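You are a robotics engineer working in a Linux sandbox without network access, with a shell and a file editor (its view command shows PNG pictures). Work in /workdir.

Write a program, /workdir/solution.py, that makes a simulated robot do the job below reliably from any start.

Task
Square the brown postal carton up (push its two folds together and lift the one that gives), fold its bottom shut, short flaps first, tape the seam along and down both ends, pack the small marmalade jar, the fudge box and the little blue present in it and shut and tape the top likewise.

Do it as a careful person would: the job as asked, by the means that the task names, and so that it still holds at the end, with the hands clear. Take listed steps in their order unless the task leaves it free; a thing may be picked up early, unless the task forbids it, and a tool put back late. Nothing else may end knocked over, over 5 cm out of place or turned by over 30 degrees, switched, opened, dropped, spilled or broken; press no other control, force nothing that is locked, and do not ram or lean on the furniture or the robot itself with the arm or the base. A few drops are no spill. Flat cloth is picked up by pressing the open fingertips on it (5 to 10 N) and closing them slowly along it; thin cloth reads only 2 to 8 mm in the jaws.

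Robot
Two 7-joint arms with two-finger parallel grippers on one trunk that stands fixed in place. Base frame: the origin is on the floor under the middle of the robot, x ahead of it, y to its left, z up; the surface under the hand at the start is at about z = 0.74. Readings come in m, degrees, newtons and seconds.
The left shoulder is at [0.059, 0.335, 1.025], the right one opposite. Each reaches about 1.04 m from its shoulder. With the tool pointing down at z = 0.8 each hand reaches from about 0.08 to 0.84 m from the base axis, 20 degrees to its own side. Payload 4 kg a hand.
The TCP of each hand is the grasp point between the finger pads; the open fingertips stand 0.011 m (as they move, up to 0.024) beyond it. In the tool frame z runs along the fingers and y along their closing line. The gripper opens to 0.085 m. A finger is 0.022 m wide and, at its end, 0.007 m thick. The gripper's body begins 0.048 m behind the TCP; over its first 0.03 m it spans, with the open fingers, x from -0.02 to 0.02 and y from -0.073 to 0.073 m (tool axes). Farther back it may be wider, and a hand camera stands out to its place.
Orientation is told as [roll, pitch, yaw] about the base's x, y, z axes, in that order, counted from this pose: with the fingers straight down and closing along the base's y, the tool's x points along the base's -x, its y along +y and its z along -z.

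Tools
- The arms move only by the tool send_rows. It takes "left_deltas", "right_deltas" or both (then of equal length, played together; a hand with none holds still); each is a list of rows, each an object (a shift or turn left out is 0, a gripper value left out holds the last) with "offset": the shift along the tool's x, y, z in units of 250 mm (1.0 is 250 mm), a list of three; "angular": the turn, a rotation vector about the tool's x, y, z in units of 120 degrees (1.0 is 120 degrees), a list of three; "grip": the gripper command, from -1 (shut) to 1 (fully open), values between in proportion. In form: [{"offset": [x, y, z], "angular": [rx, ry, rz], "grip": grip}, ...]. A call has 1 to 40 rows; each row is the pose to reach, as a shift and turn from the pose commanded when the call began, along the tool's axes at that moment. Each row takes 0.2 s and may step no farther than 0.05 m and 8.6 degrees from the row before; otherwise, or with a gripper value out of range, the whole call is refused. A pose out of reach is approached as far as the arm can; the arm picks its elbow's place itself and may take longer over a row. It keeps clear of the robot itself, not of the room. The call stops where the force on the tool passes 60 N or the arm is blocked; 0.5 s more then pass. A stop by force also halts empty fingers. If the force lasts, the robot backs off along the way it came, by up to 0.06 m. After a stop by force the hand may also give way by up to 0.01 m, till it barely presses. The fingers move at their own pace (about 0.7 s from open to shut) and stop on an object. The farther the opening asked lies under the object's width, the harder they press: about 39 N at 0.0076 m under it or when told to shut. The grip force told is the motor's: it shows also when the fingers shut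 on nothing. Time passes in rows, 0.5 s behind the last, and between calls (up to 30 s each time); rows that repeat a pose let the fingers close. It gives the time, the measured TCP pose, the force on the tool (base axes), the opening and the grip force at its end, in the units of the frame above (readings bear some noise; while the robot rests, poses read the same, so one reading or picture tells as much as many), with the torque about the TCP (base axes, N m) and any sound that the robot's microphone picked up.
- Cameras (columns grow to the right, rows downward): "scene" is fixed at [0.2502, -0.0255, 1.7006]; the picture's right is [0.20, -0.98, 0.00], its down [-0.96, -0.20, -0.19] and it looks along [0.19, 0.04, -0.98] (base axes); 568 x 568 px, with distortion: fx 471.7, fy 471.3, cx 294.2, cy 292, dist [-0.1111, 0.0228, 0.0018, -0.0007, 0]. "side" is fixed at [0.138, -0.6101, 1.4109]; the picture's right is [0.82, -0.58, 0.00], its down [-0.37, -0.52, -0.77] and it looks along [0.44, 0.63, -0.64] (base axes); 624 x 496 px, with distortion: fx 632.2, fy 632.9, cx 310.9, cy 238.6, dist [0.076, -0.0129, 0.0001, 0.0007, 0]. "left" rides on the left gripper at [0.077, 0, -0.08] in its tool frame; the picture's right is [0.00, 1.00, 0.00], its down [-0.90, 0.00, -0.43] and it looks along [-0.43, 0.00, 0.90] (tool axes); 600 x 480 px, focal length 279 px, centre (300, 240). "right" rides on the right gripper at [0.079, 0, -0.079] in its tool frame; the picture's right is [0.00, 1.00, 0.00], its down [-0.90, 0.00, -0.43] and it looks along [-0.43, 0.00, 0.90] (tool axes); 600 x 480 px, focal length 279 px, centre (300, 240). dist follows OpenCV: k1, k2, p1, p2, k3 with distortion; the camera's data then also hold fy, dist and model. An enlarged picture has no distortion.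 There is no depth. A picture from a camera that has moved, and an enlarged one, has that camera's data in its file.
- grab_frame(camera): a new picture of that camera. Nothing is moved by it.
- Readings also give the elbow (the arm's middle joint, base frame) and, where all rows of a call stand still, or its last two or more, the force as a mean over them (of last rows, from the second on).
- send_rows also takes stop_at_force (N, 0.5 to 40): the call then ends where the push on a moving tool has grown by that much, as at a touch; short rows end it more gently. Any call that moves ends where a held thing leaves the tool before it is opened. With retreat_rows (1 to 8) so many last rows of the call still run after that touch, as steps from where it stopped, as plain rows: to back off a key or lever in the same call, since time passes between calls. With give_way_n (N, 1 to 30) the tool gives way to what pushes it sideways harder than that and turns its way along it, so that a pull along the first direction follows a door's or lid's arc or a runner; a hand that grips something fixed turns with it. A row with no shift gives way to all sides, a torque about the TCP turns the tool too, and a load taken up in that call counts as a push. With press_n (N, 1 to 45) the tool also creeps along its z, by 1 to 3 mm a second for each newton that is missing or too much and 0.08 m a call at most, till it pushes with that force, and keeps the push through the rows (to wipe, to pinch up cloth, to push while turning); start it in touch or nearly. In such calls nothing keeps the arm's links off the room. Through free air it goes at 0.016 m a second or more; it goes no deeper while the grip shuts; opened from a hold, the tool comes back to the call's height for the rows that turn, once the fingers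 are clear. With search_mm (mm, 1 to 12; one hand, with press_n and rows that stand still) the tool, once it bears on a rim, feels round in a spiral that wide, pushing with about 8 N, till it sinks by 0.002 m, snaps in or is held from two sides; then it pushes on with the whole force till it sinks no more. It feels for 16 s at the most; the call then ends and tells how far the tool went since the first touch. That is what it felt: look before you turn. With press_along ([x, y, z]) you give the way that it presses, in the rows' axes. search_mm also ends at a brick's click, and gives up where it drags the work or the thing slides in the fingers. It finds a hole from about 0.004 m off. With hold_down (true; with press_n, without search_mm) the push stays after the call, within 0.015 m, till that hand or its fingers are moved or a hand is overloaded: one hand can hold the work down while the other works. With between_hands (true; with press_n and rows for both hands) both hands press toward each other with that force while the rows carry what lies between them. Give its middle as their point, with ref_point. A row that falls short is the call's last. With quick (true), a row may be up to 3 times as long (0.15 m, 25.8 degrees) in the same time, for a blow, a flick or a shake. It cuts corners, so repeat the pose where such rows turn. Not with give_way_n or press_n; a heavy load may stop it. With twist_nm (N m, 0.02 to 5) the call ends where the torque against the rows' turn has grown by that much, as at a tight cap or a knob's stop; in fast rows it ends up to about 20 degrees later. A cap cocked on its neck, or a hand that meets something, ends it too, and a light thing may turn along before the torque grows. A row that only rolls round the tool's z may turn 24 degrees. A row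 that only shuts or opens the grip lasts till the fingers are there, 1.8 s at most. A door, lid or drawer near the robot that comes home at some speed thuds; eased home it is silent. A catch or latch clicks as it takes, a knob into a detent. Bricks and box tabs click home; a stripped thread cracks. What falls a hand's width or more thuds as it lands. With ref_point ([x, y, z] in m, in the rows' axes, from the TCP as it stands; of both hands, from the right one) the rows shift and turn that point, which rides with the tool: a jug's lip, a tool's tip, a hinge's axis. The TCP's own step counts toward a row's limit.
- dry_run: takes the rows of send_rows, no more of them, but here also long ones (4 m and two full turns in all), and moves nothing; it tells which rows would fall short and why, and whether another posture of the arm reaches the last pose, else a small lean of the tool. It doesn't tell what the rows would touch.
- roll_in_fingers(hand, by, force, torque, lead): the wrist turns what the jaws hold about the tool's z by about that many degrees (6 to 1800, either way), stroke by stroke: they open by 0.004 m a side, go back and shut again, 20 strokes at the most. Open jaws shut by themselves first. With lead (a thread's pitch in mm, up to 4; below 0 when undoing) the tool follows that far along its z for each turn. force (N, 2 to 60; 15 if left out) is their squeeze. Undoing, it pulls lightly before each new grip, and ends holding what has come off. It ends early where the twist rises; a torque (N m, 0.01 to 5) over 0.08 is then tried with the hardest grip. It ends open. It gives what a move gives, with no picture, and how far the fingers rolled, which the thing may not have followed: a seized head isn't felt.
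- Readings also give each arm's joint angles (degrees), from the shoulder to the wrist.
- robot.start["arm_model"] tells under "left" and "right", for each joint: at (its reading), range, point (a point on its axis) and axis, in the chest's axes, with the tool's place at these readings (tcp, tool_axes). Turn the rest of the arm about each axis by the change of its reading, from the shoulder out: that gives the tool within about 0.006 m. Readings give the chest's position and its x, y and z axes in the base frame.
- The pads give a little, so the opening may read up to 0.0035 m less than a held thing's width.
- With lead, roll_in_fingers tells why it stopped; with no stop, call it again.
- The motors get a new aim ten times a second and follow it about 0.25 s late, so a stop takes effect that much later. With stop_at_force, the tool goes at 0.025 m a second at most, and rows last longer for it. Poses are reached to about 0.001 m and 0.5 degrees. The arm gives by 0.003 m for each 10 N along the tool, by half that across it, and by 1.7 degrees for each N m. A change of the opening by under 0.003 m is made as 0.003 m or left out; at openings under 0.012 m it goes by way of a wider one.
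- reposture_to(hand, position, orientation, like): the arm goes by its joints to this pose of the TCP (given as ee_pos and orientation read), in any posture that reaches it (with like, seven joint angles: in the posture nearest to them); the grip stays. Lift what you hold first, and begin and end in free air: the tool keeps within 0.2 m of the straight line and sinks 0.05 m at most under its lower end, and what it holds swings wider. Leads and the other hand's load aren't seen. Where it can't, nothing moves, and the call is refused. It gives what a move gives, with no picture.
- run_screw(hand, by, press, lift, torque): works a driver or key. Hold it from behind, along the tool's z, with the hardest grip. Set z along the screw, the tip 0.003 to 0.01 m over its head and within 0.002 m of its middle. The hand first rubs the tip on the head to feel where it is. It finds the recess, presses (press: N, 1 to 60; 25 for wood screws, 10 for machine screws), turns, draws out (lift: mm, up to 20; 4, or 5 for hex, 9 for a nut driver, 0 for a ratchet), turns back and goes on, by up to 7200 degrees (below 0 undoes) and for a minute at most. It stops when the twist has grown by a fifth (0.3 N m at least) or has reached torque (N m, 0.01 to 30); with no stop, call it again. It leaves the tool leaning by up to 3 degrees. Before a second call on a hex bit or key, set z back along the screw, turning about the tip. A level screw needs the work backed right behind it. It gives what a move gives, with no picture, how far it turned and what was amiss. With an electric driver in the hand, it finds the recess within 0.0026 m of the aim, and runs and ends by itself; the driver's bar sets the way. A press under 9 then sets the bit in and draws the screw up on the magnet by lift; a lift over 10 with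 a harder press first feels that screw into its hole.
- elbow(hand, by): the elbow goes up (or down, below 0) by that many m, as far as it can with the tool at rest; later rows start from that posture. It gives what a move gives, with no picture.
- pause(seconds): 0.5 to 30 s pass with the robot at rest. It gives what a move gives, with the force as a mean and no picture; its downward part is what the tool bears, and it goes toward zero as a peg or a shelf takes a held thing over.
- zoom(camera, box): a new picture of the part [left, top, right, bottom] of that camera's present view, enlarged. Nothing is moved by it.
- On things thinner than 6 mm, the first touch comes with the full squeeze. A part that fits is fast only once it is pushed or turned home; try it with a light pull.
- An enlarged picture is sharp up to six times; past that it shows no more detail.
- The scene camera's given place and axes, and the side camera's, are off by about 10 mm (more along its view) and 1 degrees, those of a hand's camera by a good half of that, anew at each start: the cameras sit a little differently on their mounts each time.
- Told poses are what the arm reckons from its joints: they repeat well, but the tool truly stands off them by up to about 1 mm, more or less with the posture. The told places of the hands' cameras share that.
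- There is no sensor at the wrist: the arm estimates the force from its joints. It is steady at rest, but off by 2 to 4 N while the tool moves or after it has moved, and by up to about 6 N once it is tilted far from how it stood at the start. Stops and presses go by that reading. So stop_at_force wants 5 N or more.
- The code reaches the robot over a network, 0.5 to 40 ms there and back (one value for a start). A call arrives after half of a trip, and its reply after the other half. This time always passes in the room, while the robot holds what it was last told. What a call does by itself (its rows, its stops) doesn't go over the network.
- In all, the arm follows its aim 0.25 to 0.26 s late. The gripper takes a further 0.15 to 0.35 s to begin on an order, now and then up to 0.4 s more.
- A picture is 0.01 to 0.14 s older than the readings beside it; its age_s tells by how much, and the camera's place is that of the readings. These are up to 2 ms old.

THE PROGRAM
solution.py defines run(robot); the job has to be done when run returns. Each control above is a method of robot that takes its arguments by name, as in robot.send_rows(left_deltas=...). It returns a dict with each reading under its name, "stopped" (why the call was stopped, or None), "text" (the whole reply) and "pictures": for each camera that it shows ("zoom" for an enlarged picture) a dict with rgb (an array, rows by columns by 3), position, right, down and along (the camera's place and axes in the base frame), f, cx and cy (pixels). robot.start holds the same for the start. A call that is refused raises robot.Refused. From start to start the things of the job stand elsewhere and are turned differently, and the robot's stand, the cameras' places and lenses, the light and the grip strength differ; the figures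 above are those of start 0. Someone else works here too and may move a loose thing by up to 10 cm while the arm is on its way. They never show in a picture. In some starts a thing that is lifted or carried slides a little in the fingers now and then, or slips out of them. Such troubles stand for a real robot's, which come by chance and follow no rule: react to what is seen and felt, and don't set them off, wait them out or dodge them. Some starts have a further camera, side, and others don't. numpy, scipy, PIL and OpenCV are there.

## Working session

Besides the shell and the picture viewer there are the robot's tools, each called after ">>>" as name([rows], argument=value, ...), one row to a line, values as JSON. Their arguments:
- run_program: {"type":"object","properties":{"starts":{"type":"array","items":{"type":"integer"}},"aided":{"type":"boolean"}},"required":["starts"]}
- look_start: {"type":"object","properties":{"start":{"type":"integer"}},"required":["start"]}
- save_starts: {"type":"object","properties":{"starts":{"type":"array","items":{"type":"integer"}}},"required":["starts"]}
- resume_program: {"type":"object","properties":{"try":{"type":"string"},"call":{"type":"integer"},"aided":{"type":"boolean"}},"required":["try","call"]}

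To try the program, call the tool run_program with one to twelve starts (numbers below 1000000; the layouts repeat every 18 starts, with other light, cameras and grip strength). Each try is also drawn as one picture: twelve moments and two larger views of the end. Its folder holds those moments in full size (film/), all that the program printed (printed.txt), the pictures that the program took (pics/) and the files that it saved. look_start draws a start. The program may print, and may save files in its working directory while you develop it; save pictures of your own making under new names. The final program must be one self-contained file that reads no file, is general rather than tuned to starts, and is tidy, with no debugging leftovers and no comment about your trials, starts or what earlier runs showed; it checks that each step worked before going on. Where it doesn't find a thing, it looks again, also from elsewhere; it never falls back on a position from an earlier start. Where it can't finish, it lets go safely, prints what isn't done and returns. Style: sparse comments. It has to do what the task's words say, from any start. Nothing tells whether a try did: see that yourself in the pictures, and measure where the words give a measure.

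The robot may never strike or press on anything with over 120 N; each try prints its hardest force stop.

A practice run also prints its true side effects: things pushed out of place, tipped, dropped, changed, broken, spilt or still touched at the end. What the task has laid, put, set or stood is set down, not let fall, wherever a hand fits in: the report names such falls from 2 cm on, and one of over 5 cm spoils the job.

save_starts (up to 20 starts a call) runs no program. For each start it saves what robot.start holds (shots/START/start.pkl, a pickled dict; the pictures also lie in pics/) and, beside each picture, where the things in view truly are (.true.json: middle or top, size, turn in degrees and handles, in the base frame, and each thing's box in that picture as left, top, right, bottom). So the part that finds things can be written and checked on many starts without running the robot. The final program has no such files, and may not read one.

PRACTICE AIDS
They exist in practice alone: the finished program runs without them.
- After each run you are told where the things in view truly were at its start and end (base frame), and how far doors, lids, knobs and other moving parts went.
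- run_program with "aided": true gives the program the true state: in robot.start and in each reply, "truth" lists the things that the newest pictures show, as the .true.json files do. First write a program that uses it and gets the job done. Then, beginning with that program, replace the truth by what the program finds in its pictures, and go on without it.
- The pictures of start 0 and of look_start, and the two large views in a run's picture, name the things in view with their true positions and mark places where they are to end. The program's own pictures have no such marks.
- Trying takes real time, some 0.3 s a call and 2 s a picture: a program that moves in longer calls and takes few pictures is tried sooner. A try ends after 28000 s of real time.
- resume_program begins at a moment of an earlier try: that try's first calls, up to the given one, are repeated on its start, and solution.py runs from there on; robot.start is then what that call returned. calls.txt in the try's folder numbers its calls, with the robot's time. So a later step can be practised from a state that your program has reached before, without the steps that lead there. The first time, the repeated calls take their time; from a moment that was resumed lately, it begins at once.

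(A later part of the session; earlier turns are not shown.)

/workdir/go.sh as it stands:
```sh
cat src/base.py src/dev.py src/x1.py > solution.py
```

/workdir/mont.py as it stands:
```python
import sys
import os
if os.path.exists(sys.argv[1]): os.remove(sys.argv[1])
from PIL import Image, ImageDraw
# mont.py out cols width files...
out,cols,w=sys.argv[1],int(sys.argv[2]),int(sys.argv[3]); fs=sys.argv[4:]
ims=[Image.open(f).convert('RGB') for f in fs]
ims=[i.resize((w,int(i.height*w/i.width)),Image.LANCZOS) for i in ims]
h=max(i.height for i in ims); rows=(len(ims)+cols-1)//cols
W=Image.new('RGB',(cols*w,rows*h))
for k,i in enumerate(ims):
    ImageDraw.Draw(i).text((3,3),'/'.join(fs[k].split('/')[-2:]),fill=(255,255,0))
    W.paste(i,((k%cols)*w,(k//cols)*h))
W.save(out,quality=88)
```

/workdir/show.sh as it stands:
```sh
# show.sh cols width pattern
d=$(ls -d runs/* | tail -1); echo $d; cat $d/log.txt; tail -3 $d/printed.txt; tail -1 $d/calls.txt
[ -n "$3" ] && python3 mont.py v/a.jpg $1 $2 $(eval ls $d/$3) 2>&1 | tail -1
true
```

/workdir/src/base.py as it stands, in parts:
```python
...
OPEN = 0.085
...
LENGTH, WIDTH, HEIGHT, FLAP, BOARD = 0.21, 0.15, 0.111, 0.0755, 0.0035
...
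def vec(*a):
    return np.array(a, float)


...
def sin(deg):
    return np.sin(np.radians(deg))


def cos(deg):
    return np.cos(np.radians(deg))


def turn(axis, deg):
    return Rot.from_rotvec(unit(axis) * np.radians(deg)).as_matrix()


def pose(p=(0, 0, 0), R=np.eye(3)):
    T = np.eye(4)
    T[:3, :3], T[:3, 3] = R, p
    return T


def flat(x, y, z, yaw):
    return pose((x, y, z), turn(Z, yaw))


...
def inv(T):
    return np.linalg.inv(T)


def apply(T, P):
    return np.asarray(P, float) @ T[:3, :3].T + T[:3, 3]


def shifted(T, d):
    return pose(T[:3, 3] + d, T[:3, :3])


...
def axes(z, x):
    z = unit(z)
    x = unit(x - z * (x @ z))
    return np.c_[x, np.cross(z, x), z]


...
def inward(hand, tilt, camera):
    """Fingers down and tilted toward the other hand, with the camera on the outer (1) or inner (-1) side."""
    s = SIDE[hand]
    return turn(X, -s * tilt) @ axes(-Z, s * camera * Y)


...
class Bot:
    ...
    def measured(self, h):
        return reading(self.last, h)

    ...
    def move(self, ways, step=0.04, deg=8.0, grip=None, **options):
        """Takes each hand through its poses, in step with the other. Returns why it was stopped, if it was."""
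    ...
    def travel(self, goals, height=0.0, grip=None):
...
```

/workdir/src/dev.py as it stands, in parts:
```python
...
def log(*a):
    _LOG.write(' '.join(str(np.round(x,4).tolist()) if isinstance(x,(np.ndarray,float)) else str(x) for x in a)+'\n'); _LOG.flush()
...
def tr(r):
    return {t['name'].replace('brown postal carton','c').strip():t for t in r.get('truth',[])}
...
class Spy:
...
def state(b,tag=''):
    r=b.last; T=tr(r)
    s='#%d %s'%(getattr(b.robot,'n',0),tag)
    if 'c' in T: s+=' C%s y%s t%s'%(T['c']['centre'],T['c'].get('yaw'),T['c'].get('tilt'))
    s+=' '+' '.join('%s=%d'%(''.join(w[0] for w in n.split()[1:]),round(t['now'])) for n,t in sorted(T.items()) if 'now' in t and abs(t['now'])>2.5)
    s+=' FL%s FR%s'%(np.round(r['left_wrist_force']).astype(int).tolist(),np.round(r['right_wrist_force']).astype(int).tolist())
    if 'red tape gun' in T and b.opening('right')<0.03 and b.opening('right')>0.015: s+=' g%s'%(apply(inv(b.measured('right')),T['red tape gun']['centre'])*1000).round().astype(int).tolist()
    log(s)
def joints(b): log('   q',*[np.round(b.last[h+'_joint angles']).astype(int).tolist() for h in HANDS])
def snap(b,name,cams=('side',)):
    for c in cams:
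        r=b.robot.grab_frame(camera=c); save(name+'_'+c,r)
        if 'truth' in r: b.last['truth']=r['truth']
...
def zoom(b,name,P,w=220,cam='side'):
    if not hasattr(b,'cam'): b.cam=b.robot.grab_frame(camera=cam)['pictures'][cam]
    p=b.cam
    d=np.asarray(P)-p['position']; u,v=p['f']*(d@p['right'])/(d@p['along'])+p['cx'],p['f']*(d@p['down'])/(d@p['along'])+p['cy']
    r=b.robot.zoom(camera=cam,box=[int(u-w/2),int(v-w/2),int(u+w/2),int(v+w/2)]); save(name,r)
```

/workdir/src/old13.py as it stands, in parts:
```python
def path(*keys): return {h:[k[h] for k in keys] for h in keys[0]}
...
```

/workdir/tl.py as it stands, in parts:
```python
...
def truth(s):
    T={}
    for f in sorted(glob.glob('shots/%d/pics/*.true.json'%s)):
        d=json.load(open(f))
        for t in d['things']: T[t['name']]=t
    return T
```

```bash
cd /workdir && rm -f v/a.jpg; bash show.sh 3 520 '[abcd]_*.png'
```

```text
runs/031_start11
#1 [-0.1076, 0.0044, 45.0] C[0.407, -0.148, 0.871] y-150.0 t90 bbf=91 btf=3 bw=93 fbf=91 lbf=103 lw=87 rbf=101 rw=87 FL[0, 4, 15] FR[-2, -2, 2] g[35, -18, 5]
#2 [-0.1064, 0.0069, 48.0] C[0.407, -0.148, 0.871] y-150.0 t90 bbf=91 btf=3 bw=93 fbf=91 lbf=103 lw=87 rbf=101 rw=87 FL[0, 4, 15] FR[-3, -1, 1] g[34, -17, 4]
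#3 [-0.109, 0.0015, 50.0] C[0.407, -0.148, 0.871] y-150.0 t90 bbf=91 btf=3 bw=93 fbf=91 lbf=103 lw=87 rbf=101 rw=87 FL[1, 4, 15] FR[-7, -5, 5] g[34, -17, 3]
   #4  !heard:rip
#4 [-0.1095, -0.0135, 52.0] C[0.41, -0.147, 0.871] y-149.0 t90 bbf=91 bw=93 fbf=91 lbf=103 lw=87 rbf=101 rw=87 FL[2, 3, 14] FR[-11, -8, 10] g[33, -17, 2]
#5 [-0.1095, -0.0285, 52.0] C[0.412, -0.145, 0.871] y-149.0 t90 bbf=91 bw=93 fbf=91 lbf=103 lw=87 rbf=101 rw=87 FL[4, 4, 13] FR[-18, -14, 25] g[31, -18, 1]
#6 [-0.1095, -0.0435, 52.0] C[0.42, -0.135, 0.871] y-148.0 t90 bbf=91 bw=93 fbf=91 lbf=103 lw=87 rbf=101 rw=87 FL[5, 7, 13] FR[-16, -17, 23] g[31, -20, 3]
#7 [-0.1095, -0.0585, 52.0] C[0.424, -0.132, 0.871] y-148.0 t90 bbf=91 bw=93 fbf=91 lbf=103 lw=87 rbf=101 rw=87 FL[3, 4, 13] FR[-3, -3, -2] g[35, -16, 3]
   q [19, 33, -42, 102, 45, 22, -26] [-75, 71, -62, 108, -9, 94, -7]
#10 [-0.124, -0.085, 50.0] C[0.424, -0.132, 0.871] y-148.0 t90 bbf=91 bw=93 fbf=91 lbf=103 lw=87 rbf=101 rw=87 FL[4, 4, 12] FR[-3, -4, -3] g[34, -17, 4]
#11 [-0.1267, -0.085, 40.0] C[0.424, -0.132, 0.871] y-148.0 t90 bbf=91 bw=93 fbf=91 lbf=103 lw=87 rbf=101 rw=87 FL[4, 3, 12] FR[-3, -5, -1] g[35, -16, 4]
#12 [-0.1279, -0.085, 35.0] C[0.424, -0.132, 0.871] y-148.0 t90 bbf=91 bw=93 fbf=91 lbf=103 lw=87 rbf=101 rw=87 FL[4, 3, 13] FR[-2, -3, -2] g[35, -17, 3]
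#13 [-0.129, -0.085, 30.0] C[0.424, -0.132, 0.871] y-148.0 t90 bbf=91 bw=93 fbf=91 lbf=103 lw=87 rbf=101 rw=87 FL[4, 3, 12] FR[-2, -3, -2] g[34, -17, 3]
#14 [-0.1299, -0.085, 25.0] C[0.424, -0.132, 0.871] y-148.0 t90 bbf=91 bw=93 fbf=91 lbf=103 lw=87 rbf=101 rw=87 FL[4, 3, 12] FR[-2, -3, -2] g[34, -17, 4]
#15 [-0.1306, -0.085, 20.0] C[0.424, -0.132, 0.871] y-148.0 t90 bbf=91 bw=92 fbf=91 lbf=103 lw=87 rbf=101 rw=87 FL[4, 3, 12] FR[-12, -8, 8] g[35, -17, 4]
   #16  STOP stopped in row 11 (left hand): the held thing left the tool; the comma
   #17  !heard:snap
#17 [-0.1317, -0.085, 10.0] C[0.44, -0.123, 0.871] y-140.0 t90 bbf=91 bw=92 fbf=91 lbf=103 lw=88 rbf=101 rw=88 FL[0, 2, 4] FR[-5, -4, 5] g[31, -18, 1]
#19 [-0.1685, -0.05, 20.0] C[0.44, -0.123, 0.871] y-140.0 t90 bbf=91 bw=92 fbf=91 lbf=103 lw=88 rbf=101 rw=88 FL[0, 2, 5] FR[-3, -2, -2] g[32, -17, 1]
#21 [-0.1685, 0.05, 20.0] C[0.44, -0.123, 0.871] y-140.0 t90 bbf=91 bw=92 fbf=91 lbf=103 lw=88 rbf=101 rw=88 FL[0, 1, 4] FR[-2, -4, -2] g[32, -17, 2]
133 240.3 s grab_frame
```

View /workdir/v/a.jpg

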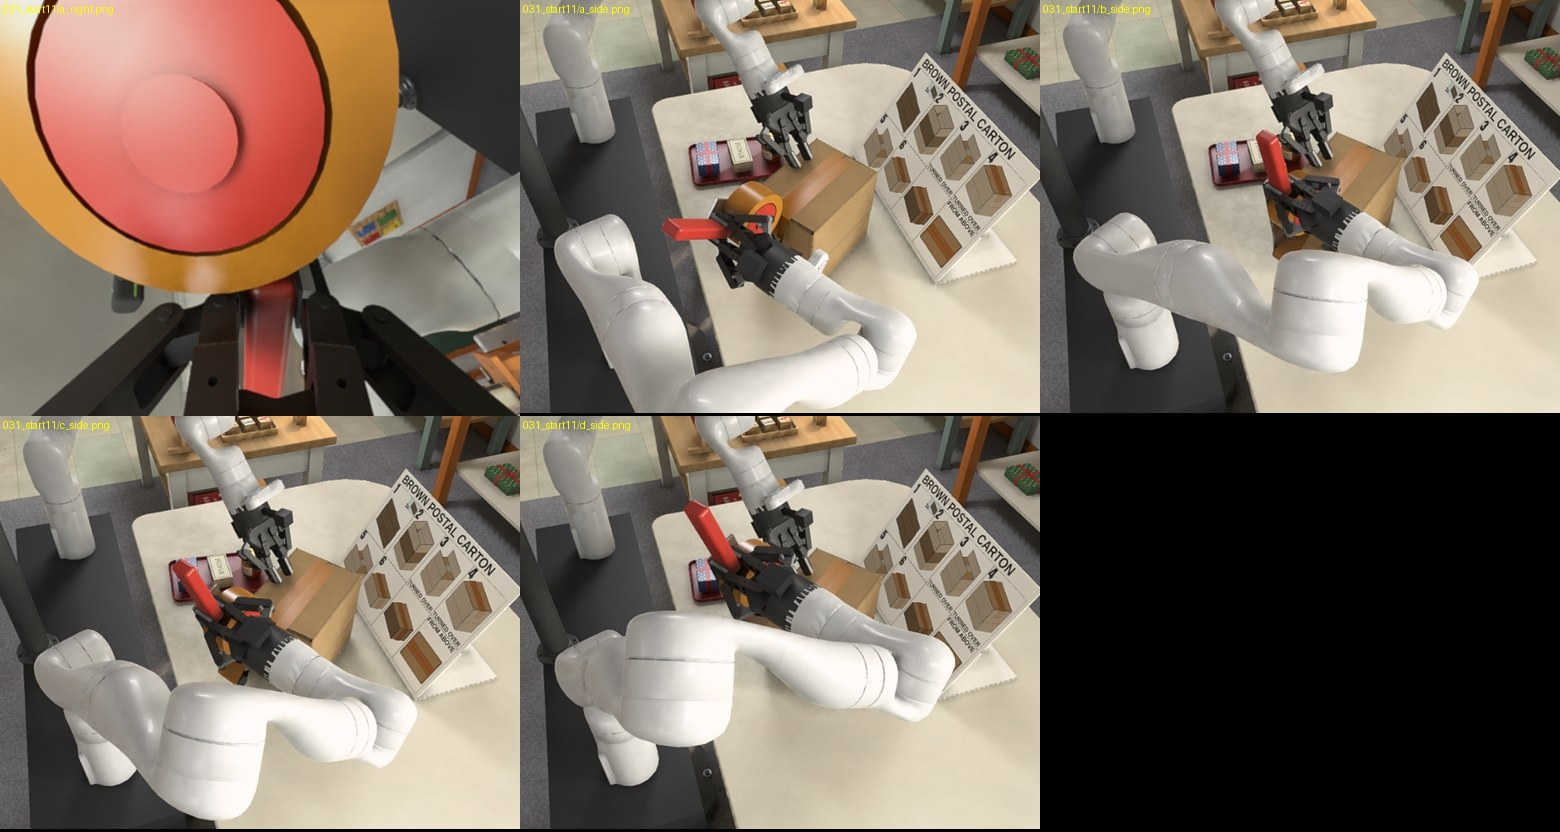

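```bash
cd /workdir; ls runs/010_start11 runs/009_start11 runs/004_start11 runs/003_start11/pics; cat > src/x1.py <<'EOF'

def run(robot):
    b=Bot(Spy(robot))
    top=FLAP+HEIGHT+BOARD
    F=flat(0.4415,-0.214,0.74,30)
    H=pose((-0.178,0.034,0.004),axes(-Z,X))
    def G(x,z,lean,y=0): return F@pose((x,y,top+z),turn(Y,-lean)@np.c_[-Z,X,-Y])@H
    def P(x,z,lean,a,f=6):
        n=vec(cos(a),sin(a)); u=vec(cos(lean-11),sin(lean-11))
        p=vec(x,z)+0.0115*n-f*(0.0022*(u@n)*u+0.0005*n)
        return (p[0],p[1],lean)
    def go(*keys,step=0.003):
        b.move({'right':[G(*k) for k in keys]},step=step,deg=2); state(b,np.round(keys[-1],4).tolist())
        M=inv(F)@b.measured('right')@inv(H); log('     meas',M[:3,3]-top*Z,'T',b.last['right_torque'],tr(b.last).get('red tape gun',{}).get('tilt'))
    e=0.1085;r=0.0115;e2=0.1015
    b.cmd['right']=G(-e2,r-0.008,42)
    C=apply(F,(-e,0,top))
    go(P(-e2,0,45,90)); zoom(b,'a',C,110)
    go(P(-e2,0,47,110),P(-e2,0,48,130))
    go(P(-e,-0.005,49,150),P(-e,-0.005,50,180)); zoom(b,'b',C,110)
    go(P(-e,-0.02,52,180)); zoom(b,'c',C,110); zoom(b,'cs',C,110,'scene') if 0 else None
    go((-0.118,-0.0135,52)); zoom(b,'d',C,110)
    go((-0.125,-0.0135,52)); zoom(b,'e',C,110)
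    go((-0.125,-0.03,52)); 
    go((-0.12,-0.03,52));go((-0.115,-0.03,52));go((-0.11,-0.03,52)); zoom(b,'f',C,110)
    go((-0.11,-0.04,52));go((-0.11,-0.05,52));go((-0.11,-0.06,52))
EOF
sh go.sh
```

```text
runs/003_start11/pics:
000_left.json
000_left.png
000_right.json
000_right.png
000_scene.json
000_scene.png
000_side.json
000_side.png
002_right.json
002_right.png
003_zoom.json
003_zoom.png
004_zoom.json
004_zoom.png
006_right.json
006_right.png
009_right.json
009_right.png

runs/004_start11:
calls.txt
film
film.png
g0.pkl
g0.png
g1.pkl
g1.png
g2.pkl
g2.png
g3.pkl
g3.png
g4.pkl
g4.png
g5.pkl
g5.png
g6.pkl
g6.png
g7.pkl
g7.png
g8.pkl
g8.png
l1.pkl
l1.png
l2.pkl
l2.png
pics
printed.txt
solution.py

runs/009_start11:
a_side.pkl
a_side.png
b_side.pkl
b_side.png
c_side.pkl
c_side.png
calls.txt
film
film.png
log.txt
pics
printed.txt
s_scene.pkl
s_scene.png
solution.py

runs/010_start11:
a_side.pkl
a_side.png
b_side.pkl
b_side.png
c_left.pkl
c_left.png
calls.txt
d_left.pkl
d_left.png
e_left.pkl
e_left.png
e_side.pkl
e_side.png
f_left.pkl
f_left.png
f_side.pkl
f_side.png
film
film.png
log.txt
pics
printed.txt
s_scene.pkl
s_scene.png
solution.py
```

>>> resume_program(try="030_start11", call=111, aided=true)

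```text
start 11: the program ran to its end; ended at 225 s after 20 calls; force stops 0; side effects: parcel front bottom is still touched; parcel gun is still touched; picture: runs/032_start11/film.png
truly, at the start (base frame, m): brown postal carton middle [0.4, -0.115, 0.742], turned -90.0 degrees; small marmalade jar middle [0.466, 0.098, 0.772], turned -97.0 degrees; brown postal carton inside top [0.35, -0.115, 0.818], turned -90.0 degrees; fudge box middle [0.387, 0.108, 0.76], turned -94.0 degrees; little blue present middle [0.308, 0.118, 0.762], turned -99.0 degrees; brown postal carton back top flap middle [0.494, -0.265, 0.751], turned to 0.0 degrees (shut 90.0, open 0.0); brown postal carton right top flap middle [0.49, -0.295, 0.744], turned to -0.0 degrees (shut 90.0, open 0.0); brown postal carton back wall middle [0.4, -0.265, 0.751], turned to 178.0 degrees (shut 90.0, open 0.0); brown postal carton right wall middle [0.4, -0.295, 0.744], turned to 2.0 degrees (shut 90.0, open 0.0); red present tray middle [0.387, 0.108, 0.746], turned -97.0 degrees; brown postal carton front top flap middle [0.494, -0.115, 0.742], turned to 0.0 degrees (shut 90.0, open 0.0); brown postal carton left top flap middle [0.49, -0.085, 0.748], turned to 0.0 degrees (shut 90.0, open 0.0); brown postal carton back bottom flap middle [0.306, -0.265, 0.751], turned to 0.0 degrees (shut 90.0, open 0.0); brown postal carton left wall middle [0.4, -0.085, 0.748], turned to 2.0 degrees (shut 90.0, open 0.0); brown postal carton right bottom flap middle [0.31, -0.295, 0.744], turned to -0.0 degrees (shut 90.0, open 0.0); carton leaflet middle [0.76, -0.17, 0.873], turned -90.0 degrees
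truly, at the end (base frame, m): brown postal carton middle [0.41, -0.147, 0.871], turned -149.0 degrees; small marmalade jar middle [0.466, 0.098, 0.772], turned -97.0 degrees; brown postal carton inside top [0.449, -0.213, 0.921], turned -149.0 degrees; fudge box middle [0.387, 0.108, 0.76], turned -94.0 degrees; little blue present middle [0.308, 0.118, 0.762], turned -99.0 degrees; brown postal carton front bottom flap middle [0.429, -0.18, 0.927], turned to 90.6 degrees (shut 90.0, open 0.0); red tape gun middle [0.274, -0.312, 0.999], turned 26.0 degrees; brown postal carton left bottom flap middle [0.505, -0.177, 0.914], turned to 103.2 degrees (shut 90.0, open 0.0); brown postal carton back bottom flap middle [0.464, -0.249, 0.927], turned to 90.6 degrees (shut 90.0, open 0.0); brown postal carton left wall middle [0.538, -0.16, 0.871], turned to 87.4 degrees (shut 90.0, open 0.0); brown postal carton right bottom flap middle [0.388, -0.252, 0.916], turned to 101.2 degrees (shut 90.0, open 0.0); brown postal carton back wall middle [0.483, -0.282, 0.871], turned to 92.6 degrees (shut 90.0, open 0.0); brown postal carton front top flap middle [0.409, -0.147, 0.778], turned to -0.8 degrees (shut 90.0, open 0.0); brown postal carton right wall middle [0.355, -0.27, 0.871], turned to 87.4 degrees (shut 90.0, open 0.0); brown postal carton back top flap middle [0.483, -0.281, 0.778], turned to 2.1 degrees (shut 90.0, open 0.0); brown postal carton right top flap middle [0.355, -0.27, 0.782], turned to -0.0 degrees (shut 90.0, open 0.0)
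truly, parts that move: brown postal carton back top flap turns from 90 (shut) to 0 (open) degrees: 0 at the start, 0 to 3 on the way, 2.1 at the end; brown postal carton right top flap turns from 90 (shut) to 0 (open) degrees: -0 at the start, -0 to -0 on the way, -0 at the end; brown postal carton back wall turns from 90 (shut) to 0 (open) degrees: 178 at the start, 92.6 to 178 on the way, 92.6 at the end; brown postal carton right wall turns from 90 (shut) to 0 (open) degrees: 2 at the start, 2 to 87.4 on the way, 87.4 at the end; brown postal carton front top flap turns from 90 (shut) to 0 (open) degrees: 0 at the start, -1 to 0 on the way, -0.8 at the end; brown postal carton left top flap turns from 90 (shut) to 0 (open) degrees: 0 at the start, 0 to 0 on the way, 0 at the end; brown postal carton back bottom flap turns from 90 (shut) to 0 (open) degrees: 0 at the start, 0 to 90.6 on the way, 90.6 at the end; brown postal carton left wall turns from 90 (shut) to 0 (open) degrees: 2 at the start, 2 to 87.4 on the way, 87.4 at the end
```

```bash
cd /workdir && rm -f v/a.jpg; bash show.sh 3 500 '[a-f].png'
```

```text
runs/032_start11
#1 [-0.1076, 0.0044, 45.0] C[0.407, -0.148, 0.871] y-150.0 t90 bbf=91 btf=3 bw=93 fbf=91 lbf=103 lw=87 rbf=101 rw=87 FL[0, 4, 15] FR[-2, -2, 3] g[35, -18, 4]
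     meas [-0.1058, 0.0008, 0.0065] T [-0.02, -0.77, -0.78] 89
#4 [-0.1064, 0.0069, 48.0] C[0.407, -0.148, 0.871] y-150.0 t90 bbf=91 btf=3 bw=93 fbf=91 lbf=103 lw=87 rbf=101 rw=87 FL[0, 4, 15] FR[-2, -2, 2] g[35, -17, 5]
     meas [-0.1056, 0.0004, 0.0075] T [-0.46, -0.52, -0.66] 89
#5 [-0.109, 0.0015, 50.0] C[0.407, -0.148, 0.871] y-150.0 t90 bbf=91 btf=3 bw=93 fbf=91 lbf=103 lw=87 rbf=101 rw=87 FL[1, 4, 14] FR[-8, -6, 9] g[35, -17, 4]
     meas [-0.1114, 0.0021, 0.0055] T [-0.16, -0.6, -0.7] 89
   #7  !heard:rip
#7 [-0.1095, -0.0135, 52.0] C[0.41, -0.147, 0.871] y-149.0 t90 bbf=91 bw=93 fbf=91 lbf=103 lw=87 rbf=101 rw=87 FL[2, 3, 14] FR[-11, -9, 9] g[33, -18, 2]
     meas [-0.1141, 0.0031, -0.0112] T [-0.4, -0.23, -0.84] 88
#9 [-0.118, -0.0135, 52.0] C[0.41, -0.147, 0.871] y-149.0 t90 bbf=91 bw=93 fbf=91 lbf=103 lw=87 rbf=101 rw=87 FL[1, 3, 14] FR[-3, -3, -2] g[33, -17, 3]
     meas [-0.1191, -0.0001, -0.0151] T [-0.34, -0.11, -0.79] 88
#11 [-0.125, -0.0135, 52.0] C[0.41, -0.147, 0.871] y-149.0 t90 bbf=91 bw=93 fbf=91 lbf=103 lw=87 rbf=101 rw=87 FL[1, 3, 14] FR[-3, -3, -3] g[33, -17, 2]
     meas [-0.1257, -0.0008, -0.0139] T [-0.17, -0.14, -0.77] 88
#13 [-0.125, -0.03, 52.0] C[0.41, -0.147, 0.871] y-149.0 t90 bbf=91 bw=93 fbf=91 lbf=103 lw=87 rbf=101 rw=87 FL[1, 3, 14] FR[-3, -2, -2] g[33, -17, 2]
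     meas [-0.1249, -0.0002, -0.0301] T [-0.36, -0.08, -0.68] 88
#14 [-0.12, -0.03, 52.0] C[0.41, -0.147, 0.871] y-149.0 t90 bbf=91 bw=93 fbf=91 lbf=103 lw=87 rbf=101 rw=87 FL[1, 3, 14] FR[-3, -3, -1] g[33, -18, 1]
     meas [-0.12, 0.0003, -0.0303] T [-0.41, -0.22, -0.76] 88
#15 [-0.115, -0.03, 52.0] C[0.41, -0.147, 0.871] y-149.0 t90 bbf=91 bw=93 fbf=91 lbf=103 lw=87 rbf=101 rw=87 FL[1, 3, 14] FR[-3, -5, -1] g[33, -17, 2]
     meas [-0.1158, -0.0002, -0.0307] T [-0.45, -0.1, -0.75] 88
   #16  !heard:rip
#16 [-0.11, -0.03, 52.0] C[0.41, -0.147, 0.871] y-149.0 t90 bbf=91 bw=93 fbf=91 lbf=103 lw=87 rbf=101 rw=87 FL[1, 3, 14] FR[-5, -6, -1] g[33, -17, 2]
     meas [-0.1143, 0.0004, -0.0317] T [-0.56, 0.29, -0.65] 88
#18 [-0.11, -0.04, 52.0] C[0.41, -0.147, 0.871] y-149.0 t90 bbf=91 bw=93 fbf=91 lbf=103 lw=87 rbf=101 rw=87 FL[1, 3, 14] FR[-4, -6, 0] g[33, -17, 2]
     meas [-0.1132, 0.0012, -0.0412] T [-0.73, 0.14, -0.47] 88
   #19  !heard:rip
#19 [-0.11, -0.05, 52.0] C[0.41, -0.147, 0.871] y-149.0 t90 bbf=91 bw=93 fbf=91 lbf=103 lw=87 rbf=101 rw=87 FL[1, 3, 14] FR[-4, -5, 0] g[33, -16, 2]
     meas [-0.1131, 0.0006, -0.0504] T [-0.61, -0.01, -0.54] 88
#20 [-0.11, -0.06, 52.0] C[0.41, -0.147, 0.871] y-149.0 t90 bbf=91 bw=93 fbf=91 lbf=103 lw=87 rbf=101 rw=87 FL[1, 3, 14] FR[-6, -5, -1] g[34, -17, 3]
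     meas [-0.113, 0.0008, -0.0609] T [-0.47, 0.2, -0.72] 88
131 225.5 s send_rows
```

View /workdir/v/a.jpg

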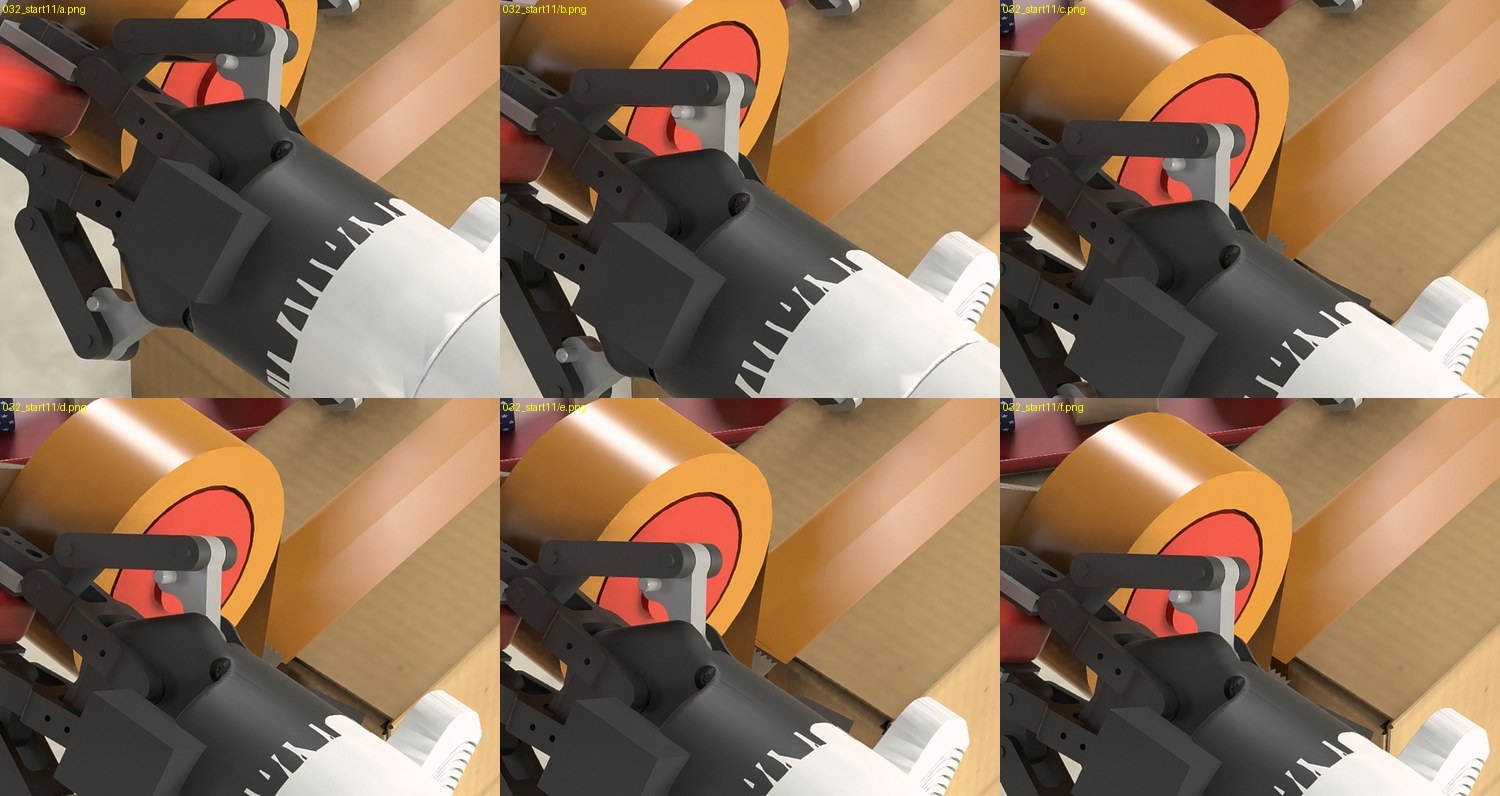

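```bash
cd /workdir && cat > src/x1.py <<'EOF'

def run(robot):
    b=Bot(Spy(robot))
    top=FLAP+HEIGHT+BOARD
    F=flat(0.4415,-0.214,0.74,30)
    H=pose((-0.178,0.034,0.004),axes(-Z,X))
    def G(x,z,lean,y=0): return F@pose((x,y,top+z),turn(Y,-lean)@np.c_[-Z,X,-Y])@H
    def go(*keys,step=0.003):
        b.move({'right':[G(*k) for k in keys]},step=step,deg=2); state(b,np.round(keys[-1],4).tolist())
        M=inv(F)@b.measured('right')@inv(H); log('     meas',M[:3,3]-top*Z)
    e=0.1055;r=0.0115
    b.cmd['right']=G(-0.11,-0.06,52)
    for l in (46,42,38,34,30,26,22,18,14,10):
        go((-0.114,-0.06,l))
        if 'snap' in b.last.get('heard',''): break
    go((-e-0.05,-0.04,l),(-e-0.05,0.06,l),(-0.1,0.06,l,-0.15),step=0.02)
    b.move({'left':shifted(b.cmd['left'],0.06*Z)})
    R=inward('left',0,-1)
    T=F@pose((-0.17,0.0,top+0.02),turn(Y,-25)@axes(-Z,-X))
    b.travel({'left':T},grip=OPEN); snap(b,'a',('left','side')); joints(b)
EOF
sh go.sh
```

```text
(no output)
```

>>> resume_program(try="032_start11", call=131, aided=true)

```text
start 11: the program ran to its end; ended at 240 s after 8 calls; force stops 0; side effects: parcel gun is still touched; picture: runs/033_start11/film.png
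truly, at the start (base frame, m): brown postal carton middle [0.4, -0.115, 0.742], turned -90.0 degrees; small marmalade jar middle [0.466, 0.098, 0.772], turned -97.0 degrees; brown postal carton inside top [0.35, -0.115, 0.818], turned -90.0 degrees; fudge box middle [0.387, 0.108, 0.76], turned -94.0 degrees; little blue present middle [0.308, 0.118, 0.762], turned -99.0 degrees; brown postal carton back top flap middle [0.494, -0.265, 0.751], turned to 0.0 degrees (shut 90.0, open 0.0); brown postal carton right top flap middle [0.49, -0.295, 0.744], turned to -0.0 degrees (shut 90.0, open 0.0); brown postal carton back wall middle [0.4, -0.265, 0.751], turned to 178.0 degrees (shut 90.0, open 0.0); brown postal carton right wall middle [0.4, -0.295, 0.744], turned to 2.0 degrees (shut 90.0, open 0.0); red present tray middle [0.387, 0.108, 0.746], turned -97.0 degrees; brown postal carton front top flap middle [0.494, -0.115, 0.742], turned to 0.0 degrees (shut 90.0, open 0.0); brown postal carton left top flap middle [0.49, -0.085, 0.748], turned to 0.0 degrees (shut 90.0, open 0.0); brown postal carton back bottom flap middle [0.306, -0.265, 0.751], turned to 0.0 degrees (shut 90.0, open 0.0); brown postal carton left wall middle [0.4, -0.085, 0.748], turned to 2.0 degrees (shut 90.0, open 0.0); brown postal carton right bottom flap middle [0.31, -0.295, 0.744], turned to -0.0 degrees (shut 90.0, open 0.0); carton leaflet middle [0.76, -0.17, 0.873], turned -90.0 degrees
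truly, at the end (base frame, m): brown postal carton middle [0.407, -0.146, 0.871], turned -149.0 degrees; small marmalade jar middle [0.466, 0.098, 0.772], turned -97.0 degrees; brown postal carton inside top [0.447, -0.211, 0.921], turned -149.0 degrees; fudge box middle [0.387, 0.108, 0.76], turned -94.0 degrees; little blue present middle [0.308, 0.118, 0.762], turned -99.0 degrees; red tape gun middle [0.388, -0.419, 1.136], turned 26.0 degrees; brown postal carton right wall middle [0.353, -0.268, 0.871], turned to 87.4 degrees (shut 90.0, open 0.0); brown postal carton right bottom flap middle [0.385, -0.25, 0.916], turned to 101.2 degrees (shut 90.0, open 0.0); brown postal carton right top flap middle [0.353, -0.268, 0.782], turned to -0.0 degrees (shut 90.0, open 0.0); brown postal carton back bottom flap middle [0.461, -0.248, 0.927], turned to 90.6 degrees (shut 90.0, open 0.0); brown postal carton front bottom flap middle [0.427, -0.178, 0.927], turned to 90.6 degrees (shut 90.0, open 0.0); brown postal carton back wall middle [0.481, -0.28, 0.871], turned to 92.6 degrees (shut 90.0, open 0.0); brown postal carton left bottom flap middle [0.503, -0.175, 0.914], turned to 103.2 degrees (shut 90.0, open 0.0); brown postal carton front top flap middle [0.407, -0.146, 0.778], turned to 0.5 degrees (shut 90.0, open 0.0); brown postal carton back top flap middle [0.481, -0.28, 0.778], turned to 1.2 degrees (shut 90.0, open 0.0); brown postal carton left wall middle [0.535, -0.158, 0.871], turned to 87.4 degrees (shut 90.0, open 0.0)
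truly, parts that move: brown postal carton back top flap turns from 90 (shut) to 0 (open) degrees: 0 at the start, 0 to 3 on the way, 1.2 at the end; brown postal carton right top flap turns from 90 (shut) to 0 (open) degrees: -0 at the start, -0 to -0 on the way, -0 at the end; brown postal carton back wall turns from 90 (shut) to 0 (open) degrees: 178 at the start, 92.6 to 178 on the way, 92.6 at the end; brown postal carton right wall turns from 90 (shut) to 0 (open) degrees: 2 at the start, 2 to 87.4 on the way, 87.4 at the end; brown postal carton front top flap turns from 90 (shut) to 0 (open) degrees: 0 at the start, -1 to 0.5 on the way, 0.5 at the end; brown postal carton left top flap turns from 90 (shut) to 0 (open) degrees: 0 at the start, 0 to 0 on the way, 0 at the end; brown postal carton back bottom flap turns from 90 (shut) to 0 (open) degrees: 0 at the start, 0 to 90.6 on the way, 90.6 at the end; brown postal carton left wall turns from 90 (shut) to 0 (open) degrees: 2 at the start, 2 to 87.4 on the way, 87.4 at the end
```

```bash
cd /workdir && rm -f v/a.jpg; bash show.sh 2 600 'a_*.png'
```

```text
runs/033_start11
#1 [-0.114, -0.06, 46.0] C[0.41, -0.147, 0.871] y-149.0 t90 bbf=91 bw=93 fbf=91 lbf=103 lw=87 rbf=101 rw=87 FL[1, 3, 14] FR[-2, -4, -2] g[33, -16, 3]
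     meas [-0.1135, -0.0002, -0.0594]
#2 [-0.114, -0.06, 42.0] C[0.41, -0.147, 0.871] y-149.0 t90 bbf=91 bw=93 fbf=91 lbf=103 lw=87 rbf=101 rw=87 FL[1, 3, 14] FR[-3, -3, -1] g[33, -16, 2]
     meas [-0.1142, -0.0002, -0.0603]
   #3  !heard:snap
#3 [-0.114, -0.06, 38.0] C[0.41, -0.147, 0.871] y-149.0 t90 bbf=91 bw=93 fbf=91 lbf=103 lw=87 rbf=101 rw=87 FL[1, 3, 14] FR[-4, -4, -2] g[33, -16, 3]
     meas [-0.1159, 0.0005, -0.0605]
#4 [-0.1, 0.06, 38.0, -0.15] C[0.41, -0.147, 0.871] y-149.0 t90 bbf=91 bw=93 fbf=91 lbf=103 lw=87 rbf=101 rw=87 FL[1, 3, 14] FR[-3, -3, -2] g[33, -17, 3]
     meas [-0.0993, -0.1497, 0.0609]
   q [78, 73, -39, 7, 62, 111, 75] [-68, 82, -97, 69, -11, 118, -62]
139 240.0 s grab_frame
```

View /workdir/v/a.jpg

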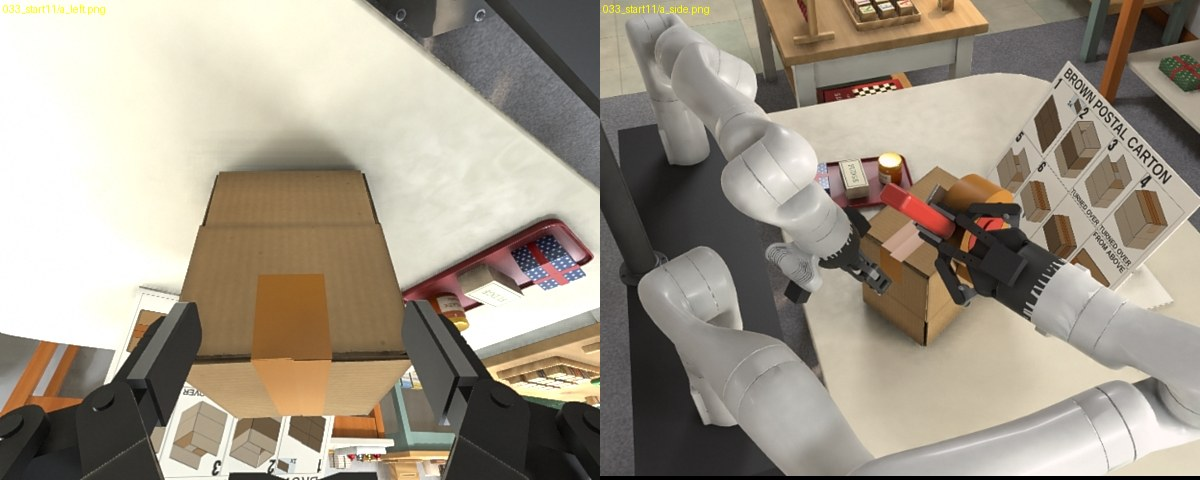

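```bash
cd /workdir; cat tl.py rect.py; python3 - <<'EOF'
import sys; sys.path.insert(0,'.')
from tl import truth
T=truth(11)
for k,v in T.items():
    if 'flap' not in k and 'wall' not in k: print(k,{a:b for a,b in v.items() if a not in('name','box')})
EOF
cat runs/012_start11/solution.py | sed -n '/^def run/,$p'; cat src/old13.py
```

```text
import json,pickle,glob
def truth(s):
    T={}
    for f in sorted(glob.glob('shots/%d/pics/*.true.json'%s)):
        d=json.load(open(f))
        for t in d['things']: T[t['name']]=t
    return T
import pickle,numpy as np,cv2
def proj(p,P):
    d=np.asarray(P,float)-p['position']; x,y,z=d@p['right'],d@p['down'],d@p['along']
    x=x/z;y=y/z
    if p.get('dist') is not None:
        k1,k2,p1,p2,k3=p['dist']; r=x*x+y*y; s=1+k1*r+k2*r*r
        x,y=x*s+2*p1*x*y+p2*(r+2*x*x),y*s+p1*(r+2*y*y)+2*p2*x*y
    return np.stack([p['f']*x+p['cx'],p.get('fy',p['f'])*y+p['cy']],-1)
def back(p,u,v,z):
    d=np.array(p['along'])+(u-p['cx'])/p['f']*np.array(p['right'])+(v-p['cy'])/p['f']*np.array(p['down'])
    return np.array(p['position'])+d*(z-p['position'][2])/d[2]
brown postal carton {'centre': [0.4, -0.115, 0.742], 'size': [0.21, 0.111, 0.004], 'yaw': -90.0, 'tilt': 0, 'foot_top_z': [0.74, 0.743]}
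small marmalade jar {'centre': [0.466, 0.098, 0.772], 'size': [0.052, 0.052, 0.057], 'yaw': -97.0, 'tilt': 0, 'foot_top_z': [0.744, 0.801]}
brown postal carton inside {'top': [0.35, -0.115, 0.818], 'size': [0.198, 0.138], 'yaw': -90.0}
fudge box {'centre': [0.387, 0.108, 0.76], 'size': [0.09, 0.048, 0.032], 'yaw': -94.0, 'tilt': 0, 'foot_top_z': [0.744, 0.776]}
little blue present {'centre': [0.308, 0.118, 0.762], 'size': [0.085, 0.052, 0.036], 'yaw': -99.0, 'tilt': 0, 'foot_top_z': [0.744, 0.78]}
red present tray {'centre': [0.387, 0.108, 0.746], 'size': [0.15, 0.25, 0.012], 'yaw': -97.0, 'tilt': 0, 'foot_top_z': [0.74, 0.752]}
carton leaflet {'centre': [0.76, -0.17, 0.873], 'size': [0.42, 0.193, 0.265], 'yaw': -90.0, 'tilt': 0, 'foot_top_z': [0.74, 1.005]}
def run(robot):
    b=Bot(Spy(robot))
    square(b,flat(0.4,-0.19,0.74,0))

def path(*keys): return {h:[k[h] for k in keys] for h in keys[0]}
def quarter(b,F,z0,z1,dx=0):
    def hands(out,swing,z,x=0):
        M=F@pose((x,0,z),turn(Y,swing))
        return {h:M@tip_at((0,SIDE[h]*(LENGTH/2+BOARD+out),0),inward(h,58,-1),OPEN,1) for h in HANDS}
    b.travel(hands(0.03,-45,z0+0.03),1.02,grip=OPEN); joints(b)
    b.move(hands(0.015,-45,z0),step=0.02)
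    b.move(hands(-0.004,-45,z0),step=0.003); state(b,'squeeze'); snap(b,'a'); joints(b)
    keys=[hands(-0.004,a-45,z0*cos(a)+z1*sin(a)+0.012,dx*a/90) for a in range(0,91,10)]
    b.move(path(*keys),step=0.015,deg=5); state(b,'turned'); joints(b)
    b.move(hands(-0.004,45,z1+0.001,dx),step=0.003); state(b,'down'); snap(b,'b')
    b.move(hands(0.03,45,z1+0.001,dx),step=0.005); state(b,'released')

def run(robot):
    b=Bot(Spy(robot))
    snap(b,'s',('scene',))
    quarter(b,flat(0.4015,-0.213,0.74,0),WIDTH/2+BOARD,HEIGHT/2+FLAP,0.04)
    F=flat(0.4415,-0.213,0.74,0)
    zh=FLAP+HEIGHT-BOARD
    w=0.0
    def short(a,r,off=0.0):
        return {h:F@tip_at((0,SIDE[h]*(LENGTH/2-r*sin(a)+(BOARD+off)*cos(a)),zh+r*cos(a)+(BOARD+off)*sin(a)),inward(h,np.interp(a,[0,60,120],[20,10,0]),1),w,np.interp(a,[70,95],[-1,1])) for h in HANDS}
    b.travel(short(0,0.06,0.03),1.1,grip=w); joints(b); snap(b,'c',('scene','side')); state(b)
    for a in (0,30,60,90):
        b.move(short(a,0.05),step=0.006); state(b,a)
    snap(b,'d',('side','left'))
    b.move(short(45,0.05),step=0.006); snap(b,'s',('scene',)); state(b,'back')
    for a in (90,105,120,135,150):
        b.move(short(a,0.045),step=0.004); state(b,a)
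        if b.force('left')[2]>8: break
    snap(b,'e',('side','left'))
    b.move(path(short(90,0.05),short(45,0.05)),step=0.006); snap(b,'f',('scene','side')); state(b,'back')
```

```bash
cd /workdir && cat runs/021_start11/solution.py | sed -n '/^def gun/,$p' | tail -n +7; cat runs/012_start11/log.txt | cut -c1-220; cat runs/012_start11/solution.py | sed -n '/^def square/,/^def run/p'
```

```text
def path(*keys): return {h:[k[h] for k in keys] for h in keys[0]}
def run(robot):
    b=Bot(Spy(robot))
    snap(b,'s',('scene',)); joints(b)
    F=flat(0.4405,-0.2125,0.74,0)
    zh=FLAP+HEIGHT-BOARD
    def short(a,r,off=0.0,F=F):
        return {h:F@tip_at((0,SIDE[h]*(LENGTH/2-r*sin(a)+(BOARD+off)*cos(a)),zh+r*cos(a)+(BOARD+off)*sin(a)),inward(h,np.interp(a,[0,110,165],[15,12,0]),-SIDE[h]),0,-SIDE[h]*np.interp(a,[70,95],[-1,1])) for h in HANDS}
    b.travel(short(45,0.05,0.02),1.05); joints(b)
    b.move(path(*[short(a,0.045) for a in (70,90,110,130,150,160,170)]),step=0.008); state(b)
    G=lambda t,z: flat(0.4405,-0.2125+0.05*t,0.74+z,45*t)
    b.move(path(*[short(170,0.045,F=G(t,0.01)) for t in np.linspace(0,1,7)]),step=0.01,deg=4); state(b,'yawed'); joints(b)
    F=G(1,0)
    b.move(short(170,0.045,F=F),step=0.004); state(b)
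    b.move(path(*[short(a,0.045,F=F) for a in (150,130,110,90,70,50)]),step=0.008); snap(b,'b',('side','scene')); state(b,'back')
    c=tr(b.last)['c']; yaw=c['yaw']
    F=flat(c['centre'][0]+0.077*cos(yaw),c['centre'][1]+0.077*sin(yaw),0.74,yaw) @ flat(0,0,0,0)
    log(yaw, F[:3,3])
    T=tr(b.last); m=(np.array(T['c']['centre'])+T['c back wall']['centre'])/2; log(m)
    F=flat(m[0],m[1],0.74,-45); zh+=BOARD
    def long(a,off=0.0):
        r=np.interp(a,[40,70],[0.06,0.04])
        return {h:F@tip_at((0,SIDE[h]*(WIDTH/2-r*sin(a)+(BOARD+off)*cos(a)),zh+r*cos(a)+(BOARD+off)*sin(a)),inward(h,t,SIDE[h]),0.07,SIDE[h]*np.interp(a,[85-t,95-t],[-1,1])) for h,t in zip(HANDS,(15,30))}
    b.travel(long(0,0.03),1.06,grip=0.07); joints(b); state(b)
    b.move(path(*[long(a) for a in (0,15,30,45,60,75,90,98)]),step=0.006); state(b)
    b.move(path(*[long(a) for a in (70,50,30)]),step=0.01); state(b)
    top=FLAP+HEIGHT+BOARD
    def hold(x,z,w=0.05): return F@tip_at((x,0,top+z),turn(Z,90)@inward('left',40,-1),w,-1)
    G0=pose((0.562,-0.561,0.769))
    T=G0@pose((-0.185,0.034,0.004),axes(-Z,X))
    b.travel({'right':shifted(T,0.08*Z)},1.06,grip=0.06); joints(b)
    b.travel({'left':hold(-0.045,0.07)},1.03,grip=0.05); joints(b)
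    for z in (0,-0.006):
        b.move({'left':hold(-0.045,z)},step=0.006); state(b,z)
    b.move({'right':T},step=0.015); b.grip(['right'],0); gun(b)
    b.move({'right':shifted(T,0.03*Z)},step=0.005); gun(b)
    b.move({'right':shifted(T,0.3*Z)}); gun(b)
    H=inv(pose((0.158,0.034,0.1174),turn(Y,-38)@np.diag([1.,-1,-1])))
    def G(x,z,lean,y=0): return F@pose((x,y,top+z),turn(Y,-lean)@np.c_[-Z,X,-Y])@H
    b.travel({'right':G(0.15,0.03,0)},1.1); snap(b,'c',('left','right','side')); gun(b); state(b)
   q [40, 35, 5, 110, -26, 31, -105] [-43, 33, -31, 120, 9, 34, 98]
#4  C[0.4, -0.115, 0.742] y-90.0 t0 bw=178 lw=2 rw=2 FL[0, 2, 4] FR[2, 0, 1]
#5 25 C[0.403, -0.128, 0.742] y-90.0 t0 bw=155 lw=25 rw=25 FL[4, 16, 6] FR[1, -14, 3]
0.3508
#6 60 C[0.403, -0.189, 0.743] y-90.0 t1 bw=118 lw=62 rw=62 FL[0, 15, 11] FR[2, -6, 5]
   #7  STOP stopped in row 6 (left hand): the held thing left the tool; the comman
#8 90 C[0.406, -0.267, 0.746] y-92.0 t2 bw=86 lw=94 rw=94 FL[0, 9, 15] FR[2, -3, 5]
   #9  STOP stopped in row 3 (left hand): the held thing left the tool; the comman
#10 112 C[0.405, -0.331, 0.749] y-94.0 t3 bw=60 lw=120 rw=120 FL[0, 12, 8] FR[1, -8, 1]
#12 left off C[0.404, -0.326, 0.742] y-93.0 t0 bw=65 lw=115 rw=115 FL[2, -2, 1] FR[0, -1, 2]
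#13 120 C[0.404, -0.326, 0.742] y-93.0 t0 bw=58 lw=122 rw=122 FL[2, -2, 2] FR[3, -2, 3]
#14 130 C[0.404, -0.326, 0.742] y-93.0 t0 bw=48 lw=132 rw=132 FL[1, -2, 2] FR[2, -1, 0]
#15 140 C[0.405, -0.318, 0.742] y-93.0 t0 bw=45 lw=135 rw=135 FL[2, -2, 2] FR[0, -11, 28]
   #16  STOP stopped in row 4 (right hand): the held thing left the tool; the comma
#17 150 C[0.401, -0.213, 0.742] y-92.0 t0 bw=72 lw=108 rw=108 FL[1, -2, 2] FR[0, -2, 0]
#19 130 C[0.402, -0.208, 0.742] y-91.0 t0 bw=94 lw=86 rw=86 FL[1, -2, 2] FR[0, 1, -1]
#20 110 C[0.402, -0.208, 0.742] y-91.0 t0 bw=94 lw=86 rw=86 FL[1, -2, 2] FR[2, -1, 0]
#21 100 C[0.402, -0.208, 0.742] y-91.0 t0 bw=94 lw=86 rw=86 FL[1, -2, 2] FR[0, 0, 0]
#22 90 C[0.402, -0.208, 0.742] y-91.0 t0 bw=94 lw=86 rw=86 FL[1, -2, 2] FR[0, -1, 0]
#23 80 C[0.402, -0.208, 0.742] y-91.0 t0 bw=94 lw=86 rw=86 FL[1, -2, 2] FR[1, -2, -2]
#24 70 C[0.402, -0.208, 0.742] y-91.0 t0 bw=94 lw=86 rw=86 FL[1, -2, 2] FR[0, -1, 1]
#26  C[0.402, -0.208, 0.742] y-91.0 t0 bw=94 lw=86 rw=86 FL[1, -2, 2] FR[0, -1, 1]
   q [26, 32, -9, 112, -38, 27, -90] [-59, 29, -35, 106, 6, 56, 113]
def square(b,F):
    """F: frame on the table under the flat carton's middle, y toward the left fold"""
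    w=0.05; half=(LENGTH+WIDTH)/2
    def hands(a,press,lift=0.0,radius=WIDTH,tilt=None):
        tilt=np.interp(a,[45,112],[12,42]) if tilt is None else tilt
        yl=-half+LENGTH+WIDTH*cos(a)
        d=unit((0,yl+half,-WIDTH*sin(a)))*press/2
        return {'left':F@tip_at(vec(0,yl-d[1],BOARD+lift),inward('left',tilt,1),w,-1),
                'right':F@tip_at(vec(0,-half,BOARD+radius*sin(a)+lift)+d,inward('right',12,-1),w,1)}
    def path(*keys): return {h:[k[h] for k in keys] for h in HANDS}
    b.travel(hands(2,-0.012,0.05),1.0,grip=w); joints(b)
    snap(b,'s',('scene',))
    b.move(hands(2,-0.012),step=0.008); state(b)
    b.move(path(hands(2,0.008),hands(5,0.012),hands(5,0.03),hands(10,0.03),hands(15,0.024),hands(25,0.016)),step=0.003); state(b,25)
    log(np.linalg.norm(b.tip('left',-1)-b.tip('right',1)))
    for seg in ((30,40,50,60),(70,80,90),(100,112)):
        b.move(path(*[hands(a,np.interp(a,[25,60,90],[0.016,0.01,0.006])) for a in seg]),step=0.008); state(b,seg[-1])
    snap(b,'a')
    L=b.cmd['left']; yh=-half+WIDTH*cos(112)
    R=lambda a,r=WIDTH-0.002:F@tip_at(vec(0,yh-r*cos(a),BOARD+r*sin(a)),inward('right',12,-1),w,1)
    b.move({'left':[F@tip_at(vec(0,yh+LENGTH+0.07,0.03),inward('left',25,1),w,-1),F@tip_at(vec(0,yh+LENGTH+0.18,0.1),inward('left',25,1),w,-1)]},step=0.02); state(b,'left off')
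    for a in (120,130,140,150):
        b.move({'right':R(a)},step=0.008); state(b,a)
    snap(b,'b')
    for a in (130,110,100,90,80,70):
        b.move({'right':R(a,WIDTH-0.002)},step=0.008); state(b,a)
    snap(b,'c',('side','scene')); state(b); joints(b)

def run(robot):
```

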